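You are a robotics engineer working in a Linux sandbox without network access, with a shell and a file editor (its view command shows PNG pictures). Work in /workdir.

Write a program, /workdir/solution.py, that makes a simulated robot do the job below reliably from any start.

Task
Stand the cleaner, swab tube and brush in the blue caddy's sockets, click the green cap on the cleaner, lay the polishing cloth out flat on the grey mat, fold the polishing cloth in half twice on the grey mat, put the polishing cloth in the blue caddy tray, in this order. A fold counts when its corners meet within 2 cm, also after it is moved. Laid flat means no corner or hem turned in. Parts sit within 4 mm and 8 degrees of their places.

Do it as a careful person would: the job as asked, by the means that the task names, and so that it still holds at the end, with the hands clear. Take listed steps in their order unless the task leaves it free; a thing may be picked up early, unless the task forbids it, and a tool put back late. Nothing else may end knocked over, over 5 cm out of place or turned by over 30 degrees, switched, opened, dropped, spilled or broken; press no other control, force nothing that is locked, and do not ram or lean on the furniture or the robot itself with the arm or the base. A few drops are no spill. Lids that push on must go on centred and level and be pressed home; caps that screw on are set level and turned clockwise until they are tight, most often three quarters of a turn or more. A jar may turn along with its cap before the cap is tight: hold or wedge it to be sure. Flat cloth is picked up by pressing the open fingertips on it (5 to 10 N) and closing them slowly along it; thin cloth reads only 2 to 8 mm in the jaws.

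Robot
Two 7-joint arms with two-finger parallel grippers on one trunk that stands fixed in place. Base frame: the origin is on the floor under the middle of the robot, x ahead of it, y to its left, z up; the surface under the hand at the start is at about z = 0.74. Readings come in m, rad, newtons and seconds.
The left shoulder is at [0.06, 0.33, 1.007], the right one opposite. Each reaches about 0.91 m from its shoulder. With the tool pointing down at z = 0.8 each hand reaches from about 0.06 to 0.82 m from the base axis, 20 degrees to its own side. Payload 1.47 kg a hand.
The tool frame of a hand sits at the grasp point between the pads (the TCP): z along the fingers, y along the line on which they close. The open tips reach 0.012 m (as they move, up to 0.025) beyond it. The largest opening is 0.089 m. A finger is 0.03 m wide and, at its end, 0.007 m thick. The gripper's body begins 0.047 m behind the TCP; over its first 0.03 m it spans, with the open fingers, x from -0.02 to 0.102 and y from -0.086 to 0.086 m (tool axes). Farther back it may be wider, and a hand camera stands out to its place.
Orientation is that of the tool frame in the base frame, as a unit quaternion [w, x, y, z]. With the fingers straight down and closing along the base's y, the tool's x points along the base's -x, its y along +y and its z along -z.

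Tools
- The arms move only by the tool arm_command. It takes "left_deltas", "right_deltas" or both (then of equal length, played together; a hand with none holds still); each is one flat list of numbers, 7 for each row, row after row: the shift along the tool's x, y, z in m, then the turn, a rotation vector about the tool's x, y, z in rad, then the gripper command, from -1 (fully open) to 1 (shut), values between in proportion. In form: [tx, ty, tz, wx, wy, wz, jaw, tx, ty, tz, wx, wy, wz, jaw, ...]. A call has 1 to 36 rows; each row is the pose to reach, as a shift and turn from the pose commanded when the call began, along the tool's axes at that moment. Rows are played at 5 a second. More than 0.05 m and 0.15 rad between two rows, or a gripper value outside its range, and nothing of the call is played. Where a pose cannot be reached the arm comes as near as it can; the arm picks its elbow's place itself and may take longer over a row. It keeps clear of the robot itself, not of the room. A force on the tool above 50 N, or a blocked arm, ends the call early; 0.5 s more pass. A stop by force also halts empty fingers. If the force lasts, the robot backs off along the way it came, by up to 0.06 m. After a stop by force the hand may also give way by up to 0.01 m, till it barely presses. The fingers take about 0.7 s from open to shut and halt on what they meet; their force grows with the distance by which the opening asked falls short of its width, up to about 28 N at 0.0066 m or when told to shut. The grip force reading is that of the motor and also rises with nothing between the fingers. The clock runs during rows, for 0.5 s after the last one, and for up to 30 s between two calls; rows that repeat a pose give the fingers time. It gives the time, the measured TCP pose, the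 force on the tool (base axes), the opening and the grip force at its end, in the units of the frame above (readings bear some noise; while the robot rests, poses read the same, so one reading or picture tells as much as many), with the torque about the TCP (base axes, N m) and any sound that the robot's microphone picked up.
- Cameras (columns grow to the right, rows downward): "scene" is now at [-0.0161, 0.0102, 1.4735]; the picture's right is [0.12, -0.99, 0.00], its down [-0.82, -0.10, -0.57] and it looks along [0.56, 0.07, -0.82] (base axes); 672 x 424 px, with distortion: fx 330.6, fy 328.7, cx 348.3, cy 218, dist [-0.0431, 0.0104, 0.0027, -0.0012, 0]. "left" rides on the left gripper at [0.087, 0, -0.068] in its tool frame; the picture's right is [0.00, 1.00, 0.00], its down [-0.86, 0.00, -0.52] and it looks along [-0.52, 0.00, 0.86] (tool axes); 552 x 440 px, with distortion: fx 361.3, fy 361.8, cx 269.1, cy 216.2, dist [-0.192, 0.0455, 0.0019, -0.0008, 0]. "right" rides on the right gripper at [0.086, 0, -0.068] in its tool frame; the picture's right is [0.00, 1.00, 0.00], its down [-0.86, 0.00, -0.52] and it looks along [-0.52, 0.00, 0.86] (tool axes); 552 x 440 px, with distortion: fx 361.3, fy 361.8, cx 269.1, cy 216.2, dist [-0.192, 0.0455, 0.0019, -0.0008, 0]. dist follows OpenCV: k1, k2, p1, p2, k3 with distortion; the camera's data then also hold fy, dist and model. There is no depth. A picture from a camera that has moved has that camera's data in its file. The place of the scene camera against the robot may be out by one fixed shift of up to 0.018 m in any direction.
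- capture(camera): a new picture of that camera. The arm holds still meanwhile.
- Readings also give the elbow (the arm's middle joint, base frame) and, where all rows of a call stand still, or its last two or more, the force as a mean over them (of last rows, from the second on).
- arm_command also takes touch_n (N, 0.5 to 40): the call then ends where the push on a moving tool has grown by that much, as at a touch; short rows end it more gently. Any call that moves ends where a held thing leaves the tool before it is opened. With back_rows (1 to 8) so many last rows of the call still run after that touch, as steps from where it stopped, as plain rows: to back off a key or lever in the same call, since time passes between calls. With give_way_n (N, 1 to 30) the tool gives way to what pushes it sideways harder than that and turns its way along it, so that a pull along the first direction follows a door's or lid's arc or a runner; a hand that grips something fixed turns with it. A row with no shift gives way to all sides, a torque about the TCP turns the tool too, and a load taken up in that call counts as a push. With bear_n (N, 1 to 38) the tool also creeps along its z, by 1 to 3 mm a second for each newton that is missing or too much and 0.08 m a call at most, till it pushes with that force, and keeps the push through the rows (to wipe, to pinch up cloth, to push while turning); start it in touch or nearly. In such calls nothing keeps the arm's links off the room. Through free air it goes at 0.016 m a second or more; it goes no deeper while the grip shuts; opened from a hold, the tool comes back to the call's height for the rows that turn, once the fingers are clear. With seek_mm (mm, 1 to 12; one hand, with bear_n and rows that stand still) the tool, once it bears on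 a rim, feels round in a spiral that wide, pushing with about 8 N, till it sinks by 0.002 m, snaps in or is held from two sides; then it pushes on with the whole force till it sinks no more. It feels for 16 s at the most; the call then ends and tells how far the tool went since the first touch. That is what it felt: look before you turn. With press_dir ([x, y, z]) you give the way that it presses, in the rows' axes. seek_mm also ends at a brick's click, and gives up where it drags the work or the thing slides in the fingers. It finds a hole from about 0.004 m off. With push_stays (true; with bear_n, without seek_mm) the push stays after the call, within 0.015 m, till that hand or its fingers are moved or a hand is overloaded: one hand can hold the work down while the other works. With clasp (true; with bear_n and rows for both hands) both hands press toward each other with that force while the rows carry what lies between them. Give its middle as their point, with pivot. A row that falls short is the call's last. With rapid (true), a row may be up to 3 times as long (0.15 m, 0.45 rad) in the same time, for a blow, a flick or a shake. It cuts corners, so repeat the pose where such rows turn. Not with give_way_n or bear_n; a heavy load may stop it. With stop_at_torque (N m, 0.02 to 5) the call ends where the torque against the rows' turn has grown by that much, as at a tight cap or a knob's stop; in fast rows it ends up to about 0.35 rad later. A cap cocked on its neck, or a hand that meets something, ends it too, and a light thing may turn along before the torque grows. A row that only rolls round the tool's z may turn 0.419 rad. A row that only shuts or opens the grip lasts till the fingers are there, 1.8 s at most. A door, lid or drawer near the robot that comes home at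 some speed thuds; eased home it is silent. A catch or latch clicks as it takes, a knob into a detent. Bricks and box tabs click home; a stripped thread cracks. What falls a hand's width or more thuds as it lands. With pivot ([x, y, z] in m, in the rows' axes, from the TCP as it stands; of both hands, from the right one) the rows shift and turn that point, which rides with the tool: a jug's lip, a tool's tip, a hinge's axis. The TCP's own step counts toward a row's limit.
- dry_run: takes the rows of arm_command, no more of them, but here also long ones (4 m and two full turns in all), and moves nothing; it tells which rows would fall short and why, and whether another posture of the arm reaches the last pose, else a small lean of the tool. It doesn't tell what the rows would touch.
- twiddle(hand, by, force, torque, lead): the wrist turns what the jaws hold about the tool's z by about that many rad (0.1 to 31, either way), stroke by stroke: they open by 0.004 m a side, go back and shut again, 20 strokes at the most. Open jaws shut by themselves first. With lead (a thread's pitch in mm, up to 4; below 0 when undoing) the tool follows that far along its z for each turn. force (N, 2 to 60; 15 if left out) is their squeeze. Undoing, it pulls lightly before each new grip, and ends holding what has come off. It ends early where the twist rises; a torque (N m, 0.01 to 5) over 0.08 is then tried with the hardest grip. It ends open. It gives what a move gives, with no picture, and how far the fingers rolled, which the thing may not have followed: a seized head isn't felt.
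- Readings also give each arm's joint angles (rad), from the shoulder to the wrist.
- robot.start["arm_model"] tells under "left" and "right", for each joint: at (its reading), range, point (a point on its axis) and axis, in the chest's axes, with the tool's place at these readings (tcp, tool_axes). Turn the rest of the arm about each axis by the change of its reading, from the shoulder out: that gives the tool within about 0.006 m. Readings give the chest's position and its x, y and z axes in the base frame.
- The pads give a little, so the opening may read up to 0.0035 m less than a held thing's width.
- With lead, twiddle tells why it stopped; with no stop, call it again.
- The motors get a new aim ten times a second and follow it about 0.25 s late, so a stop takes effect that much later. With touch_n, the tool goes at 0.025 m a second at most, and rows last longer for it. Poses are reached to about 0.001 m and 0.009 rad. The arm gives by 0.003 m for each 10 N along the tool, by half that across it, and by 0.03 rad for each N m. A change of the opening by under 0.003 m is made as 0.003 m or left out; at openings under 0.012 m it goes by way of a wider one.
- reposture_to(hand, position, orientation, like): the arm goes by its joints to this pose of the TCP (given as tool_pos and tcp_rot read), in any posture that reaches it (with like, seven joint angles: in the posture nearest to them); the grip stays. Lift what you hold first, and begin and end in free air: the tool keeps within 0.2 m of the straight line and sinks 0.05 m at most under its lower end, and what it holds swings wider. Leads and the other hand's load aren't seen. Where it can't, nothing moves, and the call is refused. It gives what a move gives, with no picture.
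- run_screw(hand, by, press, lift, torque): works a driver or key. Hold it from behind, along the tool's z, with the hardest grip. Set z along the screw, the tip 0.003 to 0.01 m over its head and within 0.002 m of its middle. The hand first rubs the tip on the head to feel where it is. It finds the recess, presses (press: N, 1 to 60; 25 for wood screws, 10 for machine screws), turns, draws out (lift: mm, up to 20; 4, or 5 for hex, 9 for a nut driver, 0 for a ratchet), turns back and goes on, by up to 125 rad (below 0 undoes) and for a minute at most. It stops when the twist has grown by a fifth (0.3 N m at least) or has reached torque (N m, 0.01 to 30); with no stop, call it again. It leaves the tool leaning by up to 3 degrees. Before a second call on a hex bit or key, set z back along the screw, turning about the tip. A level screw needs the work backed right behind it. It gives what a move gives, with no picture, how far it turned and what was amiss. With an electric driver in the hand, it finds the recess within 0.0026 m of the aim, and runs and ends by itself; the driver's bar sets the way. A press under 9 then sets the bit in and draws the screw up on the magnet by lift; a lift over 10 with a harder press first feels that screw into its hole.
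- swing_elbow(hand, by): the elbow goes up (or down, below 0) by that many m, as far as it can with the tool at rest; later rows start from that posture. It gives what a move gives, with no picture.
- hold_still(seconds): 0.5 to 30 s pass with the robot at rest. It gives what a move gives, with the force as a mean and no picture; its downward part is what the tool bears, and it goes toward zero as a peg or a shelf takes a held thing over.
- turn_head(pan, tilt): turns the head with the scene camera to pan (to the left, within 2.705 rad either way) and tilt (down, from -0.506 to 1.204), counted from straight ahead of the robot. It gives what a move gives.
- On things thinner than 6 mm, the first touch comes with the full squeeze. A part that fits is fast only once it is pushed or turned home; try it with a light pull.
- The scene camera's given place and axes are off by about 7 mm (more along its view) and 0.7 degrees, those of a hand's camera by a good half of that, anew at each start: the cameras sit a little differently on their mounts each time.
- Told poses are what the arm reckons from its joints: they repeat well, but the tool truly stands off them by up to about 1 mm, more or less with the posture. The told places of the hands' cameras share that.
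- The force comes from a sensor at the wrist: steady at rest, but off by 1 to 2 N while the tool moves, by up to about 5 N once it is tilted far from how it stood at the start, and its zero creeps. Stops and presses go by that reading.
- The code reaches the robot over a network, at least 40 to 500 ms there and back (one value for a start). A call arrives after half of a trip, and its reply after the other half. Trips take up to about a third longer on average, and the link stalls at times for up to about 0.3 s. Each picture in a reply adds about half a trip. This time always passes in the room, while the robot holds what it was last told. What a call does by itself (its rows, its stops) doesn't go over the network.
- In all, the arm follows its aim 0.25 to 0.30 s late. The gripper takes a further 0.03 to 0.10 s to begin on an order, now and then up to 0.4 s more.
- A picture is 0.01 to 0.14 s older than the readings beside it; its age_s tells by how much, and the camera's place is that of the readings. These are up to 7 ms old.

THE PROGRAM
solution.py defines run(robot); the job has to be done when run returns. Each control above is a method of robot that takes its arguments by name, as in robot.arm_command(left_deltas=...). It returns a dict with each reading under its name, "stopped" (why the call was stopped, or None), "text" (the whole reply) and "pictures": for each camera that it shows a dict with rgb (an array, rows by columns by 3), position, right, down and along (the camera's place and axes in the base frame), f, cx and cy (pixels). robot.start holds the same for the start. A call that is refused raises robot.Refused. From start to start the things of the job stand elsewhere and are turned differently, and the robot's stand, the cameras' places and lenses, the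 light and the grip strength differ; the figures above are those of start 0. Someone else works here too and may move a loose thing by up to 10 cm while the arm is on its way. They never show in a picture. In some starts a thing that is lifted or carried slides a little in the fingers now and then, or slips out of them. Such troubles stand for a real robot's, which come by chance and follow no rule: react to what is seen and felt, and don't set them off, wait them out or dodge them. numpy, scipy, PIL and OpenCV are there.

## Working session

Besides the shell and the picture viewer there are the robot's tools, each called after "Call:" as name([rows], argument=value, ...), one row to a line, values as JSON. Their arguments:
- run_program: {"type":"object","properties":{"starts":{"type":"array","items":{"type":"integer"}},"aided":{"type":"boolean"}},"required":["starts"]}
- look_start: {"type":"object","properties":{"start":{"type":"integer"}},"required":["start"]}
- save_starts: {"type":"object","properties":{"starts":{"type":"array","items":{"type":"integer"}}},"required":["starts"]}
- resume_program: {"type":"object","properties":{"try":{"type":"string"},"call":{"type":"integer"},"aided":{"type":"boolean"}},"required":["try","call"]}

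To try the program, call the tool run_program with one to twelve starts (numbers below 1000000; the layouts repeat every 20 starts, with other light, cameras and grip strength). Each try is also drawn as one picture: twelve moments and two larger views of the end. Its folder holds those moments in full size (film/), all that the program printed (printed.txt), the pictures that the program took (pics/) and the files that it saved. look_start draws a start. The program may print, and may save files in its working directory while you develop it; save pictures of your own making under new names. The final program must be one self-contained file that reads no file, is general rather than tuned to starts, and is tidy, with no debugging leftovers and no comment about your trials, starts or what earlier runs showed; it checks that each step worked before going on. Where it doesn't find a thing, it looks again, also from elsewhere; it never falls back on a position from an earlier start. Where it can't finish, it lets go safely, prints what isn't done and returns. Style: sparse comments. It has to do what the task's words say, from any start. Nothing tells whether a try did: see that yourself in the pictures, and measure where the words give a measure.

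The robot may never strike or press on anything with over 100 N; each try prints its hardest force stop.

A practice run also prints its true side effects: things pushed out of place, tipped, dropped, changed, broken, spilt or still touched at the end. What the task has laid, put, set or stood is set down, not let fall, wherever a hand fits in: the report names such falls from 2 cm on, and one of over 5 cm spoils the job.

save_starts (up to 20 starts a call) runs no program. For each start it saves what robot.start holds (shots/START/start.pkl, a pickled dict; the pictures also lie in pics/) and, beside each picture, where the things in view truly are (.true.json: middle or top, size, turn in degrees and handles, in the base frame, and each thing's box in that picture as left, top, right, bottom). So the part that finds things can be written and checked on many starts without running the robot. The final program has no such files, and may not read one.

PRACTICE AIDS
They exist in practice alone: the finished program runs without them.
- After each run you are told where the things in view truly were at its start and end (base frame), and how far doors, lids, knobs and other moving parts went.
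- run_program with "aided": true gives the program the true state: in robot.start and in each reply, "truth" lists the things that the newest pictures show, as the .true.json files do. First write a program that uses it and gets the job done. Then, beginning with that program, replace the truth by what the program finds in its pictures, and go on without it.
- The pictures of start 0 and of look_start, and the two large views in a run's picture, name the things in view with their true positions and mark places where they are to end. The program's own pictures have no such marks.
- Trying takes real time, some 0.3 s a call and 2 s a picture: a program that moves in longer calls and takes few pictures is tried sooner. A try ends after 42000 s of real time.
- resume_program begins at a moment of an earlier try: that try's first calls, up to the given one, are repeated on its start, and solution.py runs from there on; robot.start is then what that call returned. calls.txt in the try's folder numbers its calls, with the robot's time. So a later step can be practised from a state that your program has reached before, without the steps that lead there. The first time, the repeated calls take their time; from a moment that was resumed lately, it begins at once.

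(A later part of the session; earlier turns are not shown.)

```bash
cd /workdir && cat src/d_items.py src/z_dev.py
```

```text
# ---------------------------------------------------------------- the items

CAP_SEAT = 0.078
CARRY = 0.125


class Packing:
    """Stands the items in the caddy with the right hand, and caps the cleaner."""

    ORDER = (CLEANER, SWABS, BRUSH, CAP)

    def __init__(self, bench):
        self.bench, self.hand, self.mat = bench, bench.right, bench.mat
        self.floor = self.mat.z + FLOOR_HEIGHT
        self.caddy = Caddy(self.mat.point(0.0, -0.3)[:2], self.mat.angle)
        self.loose = {}

    def find_caddy(self):
        for shift, turn in (((0, 0), 0), ((0, 0), 0.7), ((0, 0.15), 0), ((-0.1, 0), -0.7), ((0, 0.3), 0)):
            aim = self.caddy.centre + shift
            caddy = find_caddy(self.bench.picture(self.hand, aim, 0.42, turn - np.pi, 0.1), aim, self.mat.z)
            if caddy:
                self.caddy = caddy; log('CADDY', caddy.centre, caddy.angle, TRUTH.get('cleaning caddy', {}).get('centre'))
                return caddy
        raise Unfinished("the blue caddy is not in sight")

    def search(self, item):
        """Look for the loose items from two sides, further afield while this one is missing."""
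        for ahead, left, turn in ((-0.18, 0.02, 0), (-0.18, 0.02, 0.5), (-0.15, 0.25, 0), (-0.05, 0, 0), (0, 0.3, 0)):
            aim = self.caddy.point(ahead, left)
            views = [self.bench.picture(self.hand, aim, 0.33, turn + side - np.pi, 0.55) for side in (-0.45, 0.45)]
            places = [(score, foot, each) for each in self.ORDER[self.ORDER.index(item):]
                      for score, foot in rate_places(views, each, aim, self.mat.z, 0.25)]
            self.loose = {}
            for _, foot, each in sorted(places, key=lambda place: -place[0]):
                taken = [*self.loose.values(), *map(self.caddy.socket, self.ORDER)]
                if each not in self.loose and np.linalg.norm(taken - foot, axis=1).min() > 0.02:
                    self.loose[each] = foot
            if item in self.loose:
                return
        raise Unfinished(f"the {item.name} is not seen standing on the table")

    def placing(self, item):
        """Yaw at the socket, with the fingers clear of the neighbours, and the lean that the reach asks for."""
        yaw = self.caddy.angle - (np.pi if item.socket == CLEANER.socket else 1.5 * np.pi)
        pose = np.r_[self.caddy.socket(item), self.mat.z + (0.16 if item is CAP else 0.12), yaw, 0, 0, 0]
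        for lean in np.arange(0, 0.41, 0.05):
            if self.hand.stretch(self.hand.at(pose, tilt=-lean * heading(yaw))) < 0.635:
                return yaw, lean
        return yaw, 0.0

    def picking_yaw(self, item, liked):
        """The yaw at which the fingers and the camera's view keep clear of what stands near."""
        others = [xy for each, xy in self.loose.items() if each is not item]
        if item is CAP:
            others += [self.caddy.point(-0.115, left) for left in np.linspace(-0.09, 0.09, 13)]
        others = np.reshape(others + [(9, 9)], (-1, 2)) - self.loose[item]

        def room(yaw):
            ahead, aside = others @ heading(yaw), np.abs(others @ perp(heading(yaw)))
            fingers = np.hypot(np.maximum(np.abs(ahead) - 0.015, 0), np.maximum(aside - 0.05, 0)).min()
            sight = np.hypot(np.maximum(np.abs(ahead + 0.06) - 0.05, 0), aside).min()
            return min(fingers, 0.032) + 0.1 * min(fingers, 0.05) + 0.3 * min(sight, 0.035) - 0.0005 * abs(yaw - liked)
        return max(self.hand.easy_yaw(self.loose[item]) + np.linspace(-2.2, 2.2, 45), key=room)

    def holds(self, item):
        return -0.004 < self.hand.width - item.width < 0.002

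    def rise(self):
        self.hand.go(self.hand.at(z=max(self.hand.position[2], self.mat.z + 0.17)))

    def let_go(self, item):
        self.hand.grip([max(item.width + 0.012, self.hand.gap)] * 3)
        self.rise()

    def pick(self, item, wary):
        """One try at taking the item from where it was last seen. Returns how far its foot is under the TCP."""
        hand, (liked, lean) = self.hand, self.placing(item)
        yaw = self.picking_yaw(item, liked)
        pose = hand.at(xy=self.loose[item], yaw=yaw, tilt=-lean * heading(yaw), gap=item.width + 0.025,
                       z=self.mat.z + max(item.height, 0.04) + 0.05)
        self.rise()
        self.bench.alone(hand, hand.at(pose, z=self.mat.z + 0.17), pose)
        foot = find_item(hand.look(), item, pose, self.mat.z, 0.012)
        if foot is None:
            return None
        self.loose[item] = foot
        hand.go(hand.at(pose, xy=foot))
        if hand.go(hand.at(pose, xy=foot, z=self.mat.z + item.grip), step=0.005, touch_n=3):
            return None
        if wary and find_item(hand.look(), item, foot, self.mat.z, 0.004, (0, 0.078)) is None:
            return None
        hand.grip(item.width + np.array([0.014, 0.007, 0.002, -0.004, -0.02, -0.02]))
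        drop = hand.position[2] - self.mat.z
        for up, step in ((0.015, 0.008), (CARRY, 0.04)):
            if self.holds(item):
                hand.go(hand.at(z=self.mat.z + drop + up), step=step)
        return drop if self.holds(item) else None

    def aim(self, item, drop):
        """Look at the held item's foot and at its place. Returns the pose over the place, and the foot's offset."""
        hand, (yaw, lean) = self.hand, self.placing(item)
        socket, ahead = self.caddy.socket(item), heading(self.caddy.angle)
        pose = hand.at(xy=socket, z=self.mat.z + drop + (0.15 if item is CAP else 0.11), yaw=yaw, tilt=-lean * heading(yaw))
        for back, search in ((0.0, 0.012), (0.02, 0.012), (0.04, 0.022)):
            look = hand.at(pose, xy=socket - back * ahead)
            while hand.stretch(look) > 0.635:
                look[:2] -= 0.005 * ahead
            if np.linalg.norm(hand.position[:2] - socket) > 0.08:
                hand.go(hand.at(look, xy=socket - 0.08 * ahead, z=max(look[2], hand.position[2])))
            hand.go(look)
            if not self.holds(item):
                break
            view = hand.look()
            if item is CAP:
                place = find_item(view, CLEANER, socket, self.floor, search, (0.03, 1))
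            else:
                place = fit_ring(view, socket, self.mat.z + RIM_HEIGHT - 0.0015, item.socket[1], search)
            log('AIM', place, socket, hand.position)
            if place is not None:
                self.caddy = Caddy(self.caddy.centre + place - socket, self.caddy.angle)
                foot = find_item(view, item, hand.position, hand.position[2] - drop, 0.009, (0, 0.03))
                return hand.at(pose, xy=place), np.zeros(2) if foot is None else foot - hand.position[:2]
        return None, None

    def push(self, force, **options):
        down = (-UP @ self.hand.axes).tolist()
        return self.hand.grip([0.0] * 12, bear_n=force, press_dir=down, **options)["text"]

    def insert(self, item, drop):
        """Let the held item down onto its seat. Returns whether it got there."""
        hand = self.hand
        rim = self.floor + CLEANER.height if item is CAP else self.mat.z + RIM_HEIGHT
        seat = self.floor + (CAP_SEAT if item is CAP else 0)
        for attempt in range(4):
            pose, offset = self.aim(item, drop)
            if pose is None:
                return False
            # An item that has slid down in the fingers seems to sit off centre; the first touch tells.
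            if attempt % 2 or np.linalg.norm(offset) < 0.002:
                pose[:2] -= offset
            over = hand.at(pose, z=rim + drop + 0.016)
            hand.go(hand.at(over, z=max(hand.position[2] - 0.02, over[2])), over)
            hand.go(hand.at(pose, z=seat + drop - 0.004), step=0.004, touch_n=4)
            height = hand.position[2] - drop; log('SEAT', height - seat, offset)
            if height > (rim + seat) / 2 and self.holds(item):
                drop += max(height - rim, 0)
                self.push(10, seek_mm=4); log('SEEK', hand.position[2] - drop - seat, hand.position[:2] - pose[:2])
            if hand.position[2] - drop < (rim + seat) / 2:
                return True
            hand.go(hand.at(z=rim + drop + 0.02))
        return False

    def put_back(self, item, drop):
        hand = self.hand
        if self.holds(item):
            high = hand.at(z=max(hand.position[2], self.mat.z + drop + CARRY))
            place = hand.at(high, xy=self.loose[item], yaw=self.picking_yaw(item, high[3]))
            place[4:6] = -np.linalg.norm(high[4:6]) * heading(place[3])
            hand.go(hand.at(high, xy=high[:2] - 0.01 * heading(self.caddy.angle)), place,
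                    hand.at(place, z=self.mat.z + drop + 0.025))
            hand.go(hand.at(place, z=self.mat.z + drop - 0.01), step=0.004, touch_n=3)

    def click_cap(self):
        """Press the held cap home. If it slides in the fingers instead, press on its top."""
        hand, top = self.hand, self.floor + CAP_SEAT + CAP.height
        clicked = "snap" in self.push(30)
        hand.go(hand.at(z=hand.position[2] + 0.003))
        self.let_go(CAP)
        for force in (34, 40, 40):
            if clicked:
                break
            xy = find_item(hand.look(), CLEANER, self.caddy.socket(CAP), self.floor, 0.006, (0.03, 0.07))
            pose = hand.tips_at(lifted(self.caddy.socket(CAP) if xy is None else xy, top), self.placing(CAP)[0], 0.0)
            hand.go(hand.at(pose, z=pose[2] + 0.03))
            hand.go(hand.at(pose, z=pose[2] - 0.004), step=0.002, touch_n=5)
            clicked = hand.tips[2] < top + 0.0025; log('TOP', hand.tips[2] - top)
            if not clicked:
                clicked = "snap" in hand.sink(0.02, touch_n=force)["text"]
            self.rise()
        return clicked

    def is_placed(self, item):
        socket = self.caddy.socket(item)
        height, span = (self.floor + CAP_SEAT, (0, 1)) if item is CAP else (self.floor, (0.03, 1))
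        for turn in (0, 0.6, -0.6):
            view = self.bench.picture(self.hand, socket, 0.3, self.caddy.angle + turn - np.pi, 0.4)
            if find_item(view, item, socket, height, 0.009, span) is not None:
                return True
        return False

    def place(self, item):
        for attempt in range(7):
            if attempt or item not in self.loose:
                self.find_caddy()
                self.search(item)
            drop = self.pick(item, attempt % 3 < 2)
            seated = drop is not None and self.insert(item, drop)
            if drop is not None and not seated:
                self.put_back(item, drop)
            if seated and item is CAP and not self.click_cap():
                break
            self.let_go(item)
            if drop is not None and self.is_placed(item):
                del self.loose[item]; log('PLACED', item.name)
                return
        raise Unfinished(f"the {item.name} would not go into its place")


# ---------------------------------------------------------------- DEV
import pickle as _pk, time as _tm
_T0 = _tm.time(); _LOG = open('log.txt', 'w'); TRUTH = {}; _N = [0]
def log(*a):
    with np.printoptions(precision=4, suppress=True, linewidth=200):
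        print('[%d]' % _N[0], *a, file=_LOG, flush=True)
_call = Rig.call
def _dev_call(self, control, **a):
    r = _call(self, control, **a); _N[0] += 1
    for t in r.get('truth') or []: TRUTH[t['name']] = t
    if control == 'capture':
        c = a['camera']; h = {'left': self.left, 'right': self.right}.get(c)
        p = dict(r['pictures'][c]); p['rgb'] = None
        _pk.dump(dict(pic=p, mount=h.mount if h else np.zeros(6), truth=dict(TRUTH), state={k: v for k, v in self.state.items() if k not in ('pictures', 'arm_model', 'truth', 'text')}), open('v%03d_%s.pkl' % (_N[0], c), 'wb'))
        t = TRUTH.get('polishing cloth')
        if t and 'own_corners' in t: log('  pic', c, t['own_corners'], t['lies_open'], t['top_z'])
    else:
        opts = {k: v for k, v in a.items() if not k.endswith('_deltas')}
        for h in self.hands:
            if h.name + '_deltas' in a or a.get('hand') == h.name:
                log('  .', h.name[0], 't%.0f r%.0f' % (r['time'], _tm.time() - _T0), np.round(h.pose, 3), 'w', h.width, 'F', h.read('force'), opts or '', (r['stopped'] or '')[:90], '|' + r['text'].split('\n')[-1][:200] if not r['text'].split('\n')[-1].startswith(('head', 'stopped')) else '')
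    return r
Rig.call = _dev_call
_init = Rig.__init__
def _dev_init(self, robot):
    _init(self, robot)
    for t in robot.start.get('truth') or []: TRUTH[t['name']] = t
Rig.__init__ = _dev_init
_KEYS = {0.4514: 0, 0.4545: 1, 0.4513: 2, 0.3882: 3, 0.4318: 4, 0.3903: 5, 0.4376: 6, 0.483: 7, 0.4424: 8, 0.438: 9, 0.4608: 15, 0.4254: 11, 0.4566: 12, 0.3902: 13, 0.439: 14, 0.3803: 16, 0.3904: 17, 0.3743: 18, 0.4682: 19}
def which(rig): return _KEYS.get(rig.robot.start['left_tool_pos'][0], -1)
def gaps(tag, *more):
    t = TRUTH.get('polishing cloth')
    if not t: return log('SEE', tag, *more)
    C = np.array(t['own_corners']); log('SEE', tag, t['lies_open'], np.round([1000 * np.linalg.norm(C[k] - C[k - 1]) for k in range(4)]), np.round([1000 * np.linalg.norm(C[k] - C[k - 2]) for k in range(2)]), 'z', np.round(1000 * (C[:, 2] - 0.74)), *more)
_NAMES = {'cleaner': 'screen cleaner', 'swab tube': 'swab tube', 'brush': 'dust brush', 'cap': 'cleaner cap'}
def true_foot(item, foot):
    t = TRUTH.get(_NAMES[item.name])
    if not t: return ''
    p = np.r_[t['centre'][:2], t['foot_top_z'][0]]
    return 'true %s' % p if foot is None else 'err %s' % np.round(1000 * (foot - p), 1)
```

```bash
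cd /workdir && cat src/e_cloth.py
```

```text
# ---------------------------------------------------------------- handling the cloth

PINCH_GAP = 0.036
HOLDING = 0.0007
WRIST_TRAVEL = 2.85
WORK_LINE = 0.015


class Spot:
    """Where to pinch, and the direction of the ridge that the pinch raises."""

    def __init__(self, xy, ridge):
        self.xy, self.ridge = np.asarray(xy, float), unit(np.asarray(ridge, float))


def edge_spot(outline, tip, way, distance):
    """On the outline this far from tip, counter-clockwise for way 1, with the ridge across the edge."""
    index = np.argmin(np.linalg.norm(outline.ring - tip, axis=1)) + way * int(1000 * distance)
    before, here, after = outline.ring[(index + np.array([-15, 0, 15])) % len(outline.ring)]
    inward = perp(unit(after - before))
    return Spot(here + 0.017 * inward, inward)


def corner_spot(outline, tip, along, way):
    """Next to a corner, with the ridge along the hem that leaves it this way if there is room for that."""
    xy = tip + 0.019 * along + 0.04 * way * perp(along)
    if outline.depth(xy + 0.018 * way * perp(along)) > 0.008:
        return Spot(xy, along)
    return edge_spot(outline, tip, way, 0.05)


def tip_spot(outline, tip):
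    inward = unit(outline.ring[np.linalg.norm(outline.ring - tip, axis=1) < 0.06].mean(0) - tip)
    return Spot(tip + 0.032 * inward, inward)


class Cloth:
    """The moves that the hands make with the cloth.

    Held cloth is carried through stations (ahead, left, up, swing) in the mat's frame: the place of
    the middle between the fingertips, and how far the held line is turned from lying across the mat.
    """

    def __init__(self, bench, caddy):
        self.bench, self.mat, self.caddy = bench, bench.mat, caddy
        self.left, self.right = bench.hands
        self.where = self.mat.point(0, 0.2)[:2]
        self.yaws, self.span, self.swing = {}, 0.0, 0.0

    def view(self, hand, where, turn=0.0, slant=0.12, height=0.46):
        aim = lifted(where, self.mat.z)
        yaw = nearest_turn(self.mat.angle + np.pi + turn, hand.easy_yaw(aim))
        self.bench.alone(hand, hand.leaned(hand.viewpoint(aim, height, yaw, slant)))
        return Outline(hand.look(), where, self.mat.z + 0.001)

    def look(self, hand=None):
        for _ in range(3):
            where = self.where
            outline = self.view(hand or (self.left if self.mat.local(where)[1] > -0.15 else self.right), where)
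            if not outline.corners:
                raise Unfinished("the cloth is not in sight")
            self.where = outline.centre
            if np.abs(self.where - where).max() < 0.06:
                break
        return outline

    def is_clear(self, xy, yaw):
        """Whether a hand down on the table keeps off the wall, the caddy and what stands in it."""
        body = xy + np.array([[0, 0.06], [0, -0.06], [-0.04, 0], [-0.08, 0]]) @ [heading(yaw), perp(heading(yaw))]
        tall = np.array([self.caddy.socket(item) for item in Packing.ORDER])
        return (self.mat.local(xy)[0] < 0.22 and not self.caddy.covers(xy, 0.035)
                and np.linalg.norm(body[:, None] - tall, axis=-1).min() > 0.052)

    def yaws_for(self, routes):
        """Starting yaws that suit the wrists and keep the hands clear, or None.

        A hand's route is a list of places, each with a yaw that is good up to half turns.
        """
        def options(hand):
            route = routes[hand]
            for turn in np.pi * np.arange(-3, 4):
                strain = max(abs(yaw + turn - hand.easy_yaw(xy)) for xy, yaw in route)
                if strain < WRIST_TRAVEL and all(self.is_clear(xy, yaw + turn) for xy, yaw in route):
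                    yield strain, np.r_[route[0][0], self.mat.z, route[0][1] + turn]
        choices = []
        for choice in itertools.product(*map(options, routes)):
            strains, poses = zip(*choice)
            pair = poses + tuple(hand.pose for hand in self.bench.hands if hand.busy)
            apart = hands_gap(*pair) if len(pair) > 1 else 1.0
            if apart > 0.14:
                choices.append((sum(strains) - 17 * apart, [pose[3] for pose in poses]))
        return dict(zip(routes, min(choices)[1])) if choices else None

    def grips(self, spots, ends=None, swing=0.0, gap=PINCH_GAP):
        """Poses on the spots from which the hands can go through their ends, turned back by swing, or None."""
        yaws = self.yaws_for({hand: [(spot.xy, bearing(spot.ridge))] + [
            (self.mat.point(*end)[:2], bearing(spot.ridge) - swing) for end in (ends[hand] if ends else ())]
            for hand, spot in spots.items()})
        return yaws and {hand: hand.tips_at(lifted(spot.xy, self.mat.z), yaws[hand], gap, limit=0.645)
                         for hand, spot in spots.items()}

    def pair_grips(self, a, b):
        """Poses on two spots, each for the hand that suits it, or None."""
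        ends = {hand: [(ahead, WORK_LINE + 0.125 * hand.side) for ahead in (self.bench.edge - 0.04, 0.07)]
                for hand in self.bench.hands}
        choices = []
        for left, right in ((a, b), (b, a)):
            swing = nearest_turn(bearing(left.xy - right.xy) - bearing(self.mat.left), 0.0)
            poses = self.grips({self.left: left, self.right: right}, ends, swing)
            if poses and abs(swing) < 1.9:
                choices.append((abs(swing) + 6 * max(np.linalg.norm(p[4:6]) for p in poses.values()), poses))
        return min(choices, key=lambda choice: choice[0])[1] if choices else None

    def pinch(self, poses):
        """Press the open fingertips on the cloth, close them slowly and lift a little."""
        if not poses or self.bench.approach(poses, 0.008):
            log('STOP', 'pinch', bool(poses))
            return False
        hands, closing = list(poses), [1] * 7 + [0.83, 0.67, 0.5, 0.33, 0.17, 0, 0, 0]
        for attempt in range(3):
            if attempt:
                poses = {h: h.at(p, xy=p[:2] + 0.007 * unit(self.where - p[:2]), gap=0.05) for h, p in poses.items()}
                self.bench.move({h: [h.at(z=p[2] + 0.015), h.at(p, z=p[2] + 0.015), h.at(p, z=p[2] + 0.006)]
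                                 for h, p in poses.items()})
            self.bench.move({h: [h.at(gap=p[6] * t) for t in closing] for h, p in poses.items()}, bear_n=8)
            poses = {h: p for h, p in poses.items() if h.width < HOLDING}
            if not poses:
                break
        self.bench.move({h: [h.at(z=h.position[2] + (0.01 if poses else 0.03))] for h in hands}, step=0.015)
        for hand in hands:
            hand.busy = True
        log('PINCH', attempt, [h.width for h in hands])
        return self.holds()

    def holds(self):
        return all(hand.width > HOLDING for hand in self.bench.hands if hand.busy)

    def take_up(self, swing=None):
        """Begin to carry what is pinched."""
        hands = [hand for hand in self.bench.hands if hand.busy]
        line = hands[0].tips[:2] - hands[-1].tips[:2]
        self.span = np.linalg.norm(line)
        self.swing = nearest_turn(bearing(line) - bearing(self.mat.left), 0.0) if swing is None else swing
        self.yaws = {hand: hand.pose[3] - self.swing for hand in hands}
        return self.mat.local((hands[0].tips + hands[-1].tips) / 2)

    def carry(self, *stations, step=0.04, **options):
        def pose(hand, ahead, left, up, swing):
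            aside = hand.side * self.span / 2 * perp(heading(self.mat.angle + swing))
            return hand.tips_at(self.mat.point(ahead, left, up) + lifted(aside, 0), self.yaws[hand] + swing, 0.0)
        stop = self.bench.move({h: [pose(h, *s) for s in stations] for h in self.yaws}, step=step, **options)
        if stop and not options:
            log('STOP', stop)
            self.bench.move({h: [pose(h, *stations[-1])] for h in self.yaws}, step=step)

    def hoist(self, left, up):
        """Lift the cloth with both hands until it hangs across the mat, and pull it taut."""
        start, end = np.r_[self.take_up(), 0.03, self.swing], np.array([-0.1, left, up, 0.0])
        self.span = min(self.span - 0.012, 0.26)
        self.carry(*[np.r_[start + (end - start) * t] + [0, 0, 0.25 * up * np.sin(np.pi * t), 0]
                     for t in (0.2, 0.4, 0.6, 0.8, 1)])
        self.span = 0.42
        self.carry(end, step=0.008, touch_n=2.2)
        self.span = np.linalg.norm(self.left.tips - self.right.tips) - 0.007
        log('SPAN', self.span, self.left.width, self.right.width)

    def comb(self, left, hang, *onwards):
        """Hang the cloth in front of the table and draw it up over the edge, which straightens its hem."""
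        edge = self.bench.edge
        self.carry((edge - 0.042, left, hang + 0.04, 0), (edge - 0.042, left, 0.55 * hang, 0))
        self.carry((edge + 0.018, left, 0.48 * hang, 0), *onwards, step=0.025)

    def lay(self, left, hang, end):
        self.comb(left, hang, (end - 0.15, left, 0.2 * hang, 0), (end - 0.03, left, 0.013, 0), (end, left, 0.004, 0))

    def release(self, gap=0.04):
        hands = [hand for hand in self.bench.hands if hand.busy]
        if hands:
            self.bench.move({h: [h.at(gap=gap * t) for t in (0.25, 0.5, 0.75, 1, 1)]
                             + [h.at(gap=gap, z=h.position[2] + 0.02)] for h in hands})
        for hand in hands:
            hand.busy = False

    def plough(self, strokes):
        """Turn flaps out: one finger pins the cloth behind the flap while the other opens against it.

        A stroke is the flap's edge, the direction and the flap's length.
        """
        def pose(hand, gap, up, glide=0.0):
            edge, way, _ = strokes[hand]
            middle = lifted(edge + (gap / 2 - 0.026 + glide) * way, self.mat.z + up + 0.015 * gap)
            return hand.tips_at(middle, yaws[hand], gap, 0.03 * way, 0.645)
        yaws = self.yaws_for({hand: [(edge + run * way, bearing(perp(way))) for run in (-0.02, 2 * length - 0.03)]
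                              for hand, (edge, way, length) in strokes.items()})
        if not yaws or self.bench.approach({h: pose(h, 0.012, 0) for h in strokes}, 0.006):
            log('STOP', 'plough', yaws)
            return
        self.bench.move({h: [h.pose] * 8 for h in strokes}, bear_n=4)
        low = {h: h.position[2] - pose(h, 0.012, 0)[2] - 0.0012 for h in strokes}; log('LOW', low.values())
        self.bench.move({h: [pose(h, gap, low[h]) for gap in np.r_[0.012, np.linspace(0.012, OPEN, 22), OPEN]] for h in strokes})
        self.bench.move({h: [pose(h, OPEN, low[h] + 0.003), *[pose(h, OPEN, low[h] + up, max(0.025, 2 * length - 0.06))
                                                              for up in (0.003, 0.03)]]
                         for h, (_, _, length) in strokes.items()}, step=0.012)

    def press(self, lines, force=3.0, seconds=0.0):
        """Press each hand's shut fingers on the start of its line and slide them to its end."""
        def pose(hand, k, up):
            return hand.tips_at(lifted(lines[hand][k], self.mat.z + up), yaws[hand], 0.0, limit=0.645)
        yaws = self.yaws_for({hand: [(xy, self.mat.angle + np.pi / 2) for xy in line] for hand, line in lines.items()})
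        if not yaws or self.bench.approach({h: pose(h, 0, 0) for h in lines}, 0.008):
            log('STOP', 'press', yaws)
            return
        low = 0.001 - 0.0003 * force
        self.bench.move({h: [pose(h, 0, 0.003), pose(h, 0, low), pose(h, 0, low), pose(h, 1, low)] for h in lines}, step=0.01)
        if seconds:
            self.bench.call("hold_still", seconds=seconds)
        self.bench.move({h: [h.at(z=h.position[2] + 0.04)] for h in lines})


class Spreading(Cloth):
    """From a heap to a flat square."""

    def draw_out(self, grip):
        """Hang the cloth from one spot and lay it out at full length. The left hand keeps hold."""
        if not self.pinch(grip):
            return False
        self.take_up(self.left.pose[3] - nearest_turn(self.mat.angle, self.left.easy_yaw(self.mat.centre), np.pi))
        here = self.mat.local(self.left.tips)
        self.carry((*here, 0.3, self.swing), (-0.03, -0.12, 0.43, 0), (-0.03, -0.12, 0.43, 0))
        self.carry((-0.03, -0.12, 0.4, 0), (-0.03, -0.07, 0.365, 0), (-0.03, 0.26, 0.03, 0), (-0.03, 0.29, 0.015, 0), step=0.025)
        self.where = self.mat.point(-0.03, 0.05)[:2]
        return self.holds()

    def head_grips(self, outline, by_corner):
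        """Poses in which the left hand can take the cloth by an end, the likeliest first."""
        corners = [c for c in outline.corners if c.square and min(c.lengths) > 0.07 and by_corner]
        spots = [corner_spot(outline, c.tip, c.edges[0], 1) for c in sorted(corners, key=lambda c: -min(c.lengths))]
        tips = sorted(outline.ring[::10], key=lambda tip: -np.linalg.norm(tip - outline.centre))
        grips = [self.grips({self.left: spot}) for spot in spots + [tip_spot(outline, tip) for tip in tips]]
        return [grip for grip in grips if grip and np.linalg.norm(grip[self.left][4:6]) < 0.1]

    def tail_spot(self, outline, head):
        """A point on the edge some way from the end opposite head, well off the line between the two."""
        tail = outline.farthest(head)
        corner = outline.corner_near(tail, 0.02)
        options = [edge_spot(outline, tail, 1 - 2 * k, distance) for k in (0, 1)
                   for distance in np.arange(0.06, max(corner.lengths[k] - 0.02 if corner else 0, 0.125), 0.01)]
        options = [spot for spot in options if np.linalg.norm(spot.xy - head) > 0.2]
        return max(options, default=tip_spot(outline, tail),
                   key=lambda s: abs((s.xy - head) @ perp(unit(tail - head))) + 0.25 * np.linalg.norm(s.xy - tail))

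    def open_up(self, grip):
        """Lay the cloth so that its lowest corners come out."""
        if self.draw_out(grip):
            outline = self.view(self.right, self.mat.point(-0.02, 0.0)[:2]); log('SEE tail')
            ends = {self.right: [(ahead, -0.09) for ahead in (self.bench.edge - 0.04, 0.1)]}
            if outline.corners and self.pinch(self.grips({self.right: self.tail_spot(outline, self.left.tips[:2])}, ends)):
                self.hoist(0.04, 0.33)
                self.lay(0.04, 0.26, 0.1)
                self.where = self.mat.point(0.0, 0.04)[:2]
        self.release()

    def lay_by_edge(self, grips):
        """Hang the cloth from two spots on one hem and lay it on the mat. Returns whether they were taken."""
        taken = self.pinch(grips)
        if taken:
            self.hoist(WORK_LINE, 0.31)
            self.lay(WORK_LINE, 0.27, 0.068)
            self.where = self.mat.point(-0.03, WORK_LINE)[:2]
        self.release()
        return taken

    def edge_grips(self, outline):
        """Poses in which both hands can take a hem, the likeliest first."""
        pairs = []
        for a, b in sorted(outline.hems(), key=self.hem_cost):
            along = unit(b.tip - a.tip)
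            pairs.append((corner_spot(outline, a.tip, along, 1), corner_spot(outline, b.tip, -along, -1)))
        edges = [(c, k) for c in outline.corners for k in (0, 1)
                 if 70 < c.angle < 115 and c.blunt < 0.02 and c.lengths[k] > 0.2]
        for corner, k in sorted(edges, key=lambda e: -min(e[0].lengths[e[1]], 0.27) + 3 * e[0].blunt):
            along, way = unit(corner.ends[k] - corner.tip), 1 - 2 * k
            pairs.append((corner_spot(outline, corner.tip, along, way),
                          edge_spot(outline, corner.tip, way, min(corner.lengths[k] - 0.015, 0.25))))
        return [grips for grips in itertools.starmap(self.pair_grips, pairs) if grips and outline.area > 0.045]

    def hem_cost(self, hem):
        a, b = hem
        far = max(min(np.linalg.norm(c.tip - h.shoulder[:2]) for h in self.bench.hands) for c in hem)
        return (1 - abs(self.mat.left @ unit(a.tip - b.tip)) + 60 * max(a.blunt, b.blunt)
                + (perp(b.tip - a.tip) @ self.mat.ahead < -0.2) + 20 * max(far - 0.7, 0) + (abs(a.angle - 90) + abs(b.angle - 90)) / 100)

    def turned_in(self, outline, hem):
        """Where the two corners opposite this hem should be, for those that are not there."""
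        a, b = hem
        inward = perp(unit(b.tip - a.tip))
        missing = []
        for corner, k in ((a, 1), (b, 0)):
            side = unit(corner.ends[k] - corner.tip) if corner.lengths[k] > 0.12 else inward
            place = corner.tip + (CLOTH_SIDE - 0.005) * unit(side if side @ inward > 0.95 else inward)
            found = outline.corner_near(place, 0.035)
            if not (found and found.angle < 108 and found.blunt < 0.008
                    and np.linalg.norm(found.tip - corner.tip) > CLOTH_SIDE - 0.024):
                missing.append(place)
        return missing

    def turn_out(self, outline, hem, missing):
        a, b = sorted((hem[0].tip, hem[1].tip), key=lambda tip: -tip @ self.mat.left)
        inward = perp(unit(hem[1].tip - hem[0].tip))

        def stroke(place, way):
            length = 0.001 * next((k for k in range(90) if outline.depth(place - 0.001 * k * way) > 0), 90)
            flap = min(length, 0.046) if len(missing) == 2 else length
            return place - (length + flap) * way, way, flap
        if len(missing) == 1:
            place, = missing
            hand = self.left if self.mat.local(place)[1] > 0 else self.right
            self.plough({hand: stroke(place, unit(place - (a + b) / 2 - CLOTH_SIDE / 2 * inward))})
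            return
        log('LIP')
        self.plough({hand: stroke(tip + 0.035 * hand.side * unit(b - a) + 0.293 * inward, inward)
                     for hand, tip in zip(self.bench.hands, (a, b))})

    def smooth(self, outline):
        """Draw the wrinkles out along the near and the far hem."""
        tips = outline.quad()
        for right, left in ((0, 3), (1, 2)):
            ends = {self.left: tips[left], self.right: tips[right]}
            starts = {hand: tip + 0.045 * unit(outline.centre - tip) for hand, tip in ends.items()}
            self.press({hand: (starts[hand], (starts[hand] + ends[hand]) / 2) for hand in ends})

    def shift(self, outline):
        """Slide the cloth to the middle of the mat, and square to it."""
        tips = self.mat.local(outline.quad())
        middle, side = tips.mean(0), unit(tips[2] + tips[3] - tips[0] - tips[1])
        lead = np.clip(-4 * middle[0], -0.08, 0.08)
        self.press({hand: (self.mat.point(*middle + 0.125 * hand.side * side - lead * perp(side))[:2],
                           self.mat.point(lead, WORK_LINE + 0.127 * hand.side)[:2]) for hand in self.bench.hands})
        self.where = self.mat.centre

    def is_square(self, outline):
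        tips = outline.quad()
        corners = [outline.corner_near(tip, 0.012) for tip in tips]
        return (all(c and c.angle < 108 and c.blunt < 0.008 for c in corners)
                and np.linalg.norm(tips - np.roll(tips, 1, 0), axis=1).min() > CLOTH_SIDE - 0.02)

    def spread(self):
        wiped = smoothed = shifted = failed = opened = 0
        laid_from = 0.0
        for _ in range(30):
            outline = self.look()
            grips = self.edge_grips(outline)
            q = outline.quad(); gaps('area %.4f' % outline.area, [(int(c.angle), int(1000 * c.blunt), [int(100 * l) for l in c.lengths]) for c in outline.corners if c.angle < 125], len(outline.hems()), len(grips), np.round(1000 * np.linalg.norm(q - np.roll(q, 1, 0), axis=1)), np.round(1000 * np.abs(self.mat.local(outline.ring)).max()))
            share = outline.area / CLOTH_SIDE ** 2
            flat = self.is_square(outline) and share > (0.9 if smoothed else 0.92)
            overhang = np.abs(self.mat.local(outline.ring)).max() - MAT_SIDE / 2
            if flat and overhang < (0.015 if shifted else 0.003):
                return outline
            if _tm.time() - _T0 > BUDGET: break
            hem = min(outline.hems(), key=lambda h: len(self.turned_in(outline, h)) + 0.1 * self.hem_cost(h), default=None)
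            nearly = hem and share > 0.72
            missing = self.turned_in(outline, hem) if nearly else []
            if flat and shifted < 3:
                shifted += 1; log('ACT shift')
                self.shift(outline)
            elif missing and wiped < 2:
                wiped += 1; log('ACT wipe', missing)
                self.turn_out(outline, hem, missing)
            elif nearly and not missing and not smoothed:
                smoothed += 1; log('ACT smooth')
                self.smooth(outline)
            elif grips and failed < 2 and (nearly or outline.area > laid_from + 0.004):
                log('ACT hem', failed)
                if self.lay_by_edge(grips[failed % len(grips)]):
                    wiped, smoothed, shifted, failed, laid_from = 0, 0, 0, 0, outline.area
                else:
                    failed += 1
            else:
                wiped, smoothed, shifted, failed, laid_from = 0, 0, 0, 0, 0.0; log('ACT open')
                opened += 1
                heads = self.head_grips(outline, opened % 3 > 0)
                if not heads:
                    break
                self.open_up(heads[0])
        raise Unfinished("the cloth is not laid flat")


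class Folding(Spreading):
    """Each fold lifts the cloth by its middle line, so that both halves hang alike."""

    def corner_heights(self, outline):
        """The corners in space, from this picture and a second one from the side."""
        second = self.view(self.left, outline.centre, np.pi / 2, 0.45, 0.42)
        points = []
        for tip, other in zip(outline.quad(), second.quad()):
            rays = [(o.view.origin, unit(lifted(p, o.z) - o.view.origin)) for o, p in ((outline, tip), (second, other))]
            across = [np.eye(3) - np.outer(ray, ray) for _, ray in rays]
            points.append(np.linalg.solve(sum(across), sum(a @ origin for a, (origin, _) in zip(across, rays))))
        return np.array(points)

    def fold_once(self, tips):
        a, b = (tips[0] + tips[1]) / 2, (tips[2] + tips[3]) / 2
        across = unit(b - a)
        spots = Spot(a + 0.02 * across, perp(tips[1] - tips[0])), Spot(b - 0.02 * across, perp(tips[2] - tips[3]))
        if self.pinch(self.pair_grips(*spots)):
            self.hoist(WORK_LINE, 0.19)
            self.lay(WORK_LINE, 0.15, 0.04)
            self.where = self.mat.point(-0.03, WORK_LINE)[:2]
        self.release(0.03)

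    def fold_again(self, outline, under):
        """The half on side under (1 left, -1 right) ends at the bottom, and the fold towards the tray."""
        tips = outline.quad()
        spot = Spot(tips.mean(0), perp(tips[2] + tips[3] - tips[0] - tips[1]))
        yaw = nearest_turn(bearing(spot.ridge), np.pi, np.pi)
        if self.pinch({self.left: self.left.tips_at(lifted(spot.xy, self.mat.z), yaw, GAP2)}):
            self.take_up(yaw - self.mat.angle - np.pi + under * np.pi / 2)
            self.carry((*self.mat.local(spot.xy), 0.17, self.swing), step=0.025)
            arc = [(-0.13 + 0.135 * np.sin(t), 0.03 + 0.14 * np.cos(t), 0.06 - 0.012 * t, -t) for t in np.linspace(0, np.pi / 2, 7)]
            self.comb(0.17, 0.15, *arc, (0.005, -0.08, 0.015, -np.pi / 2), (0.005, -0.11, 0.008, -np.pi / 2))
            self.where = self.mat.point(0, -0.05)[:2]
        self.release(0.03)

    def stow(self, outline, tray):
        """One finger pins the stack while the other pushes its fold up against it; then draw it into the tray."""
        hand, tips = self.right, outline.quad()
        fold = (tips[0] + tips[1]) / 2
        out = -perp(unit(tips[1] - tips[0]))
        yaw = nearest_turn(bearing(perp(out)), -np.pi, np.pi)

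        def pose(gap, up):
            return hand.tips_at(lifted(fold + (0.004 - PINCH_GAP + gap / 2) * out, self.mat.z + up), yaw, gap, -0.08 * out, 0.645)
        self.bench.alone(hand, pose(PINCH_GAP, 0.08), pose(PINCH_GAP, 0.008))
        hand.grip([PINCH_GAP] * 7, bear_n=8)
        low = hand.tips[2] - self.mat.z - 0.002
        hand.go(*[pose(gap, low) for gap in np.r_[np.linspace(PINCH_GAP, 0, 9), 0, 0]])
        hand.go(hand.at(z=self.mat.z + 0.05), step=0.015)
        hand.busy = True; log('PINCH', hand.width)
        if self.holds():
            self.take_up(yaw - self.mat.angle + np.pi)
            ahead, left = self.mat.local(tray) - [0.01, 0]
            self.carry((ahead, left + 0.15, 0.045, 0), (ahead, left + 0.03, 0.045, 0), (ahead, left - 0.053, 0.015, 0), step=0.025)
            self.where = tray
        self.release(0.045)
```

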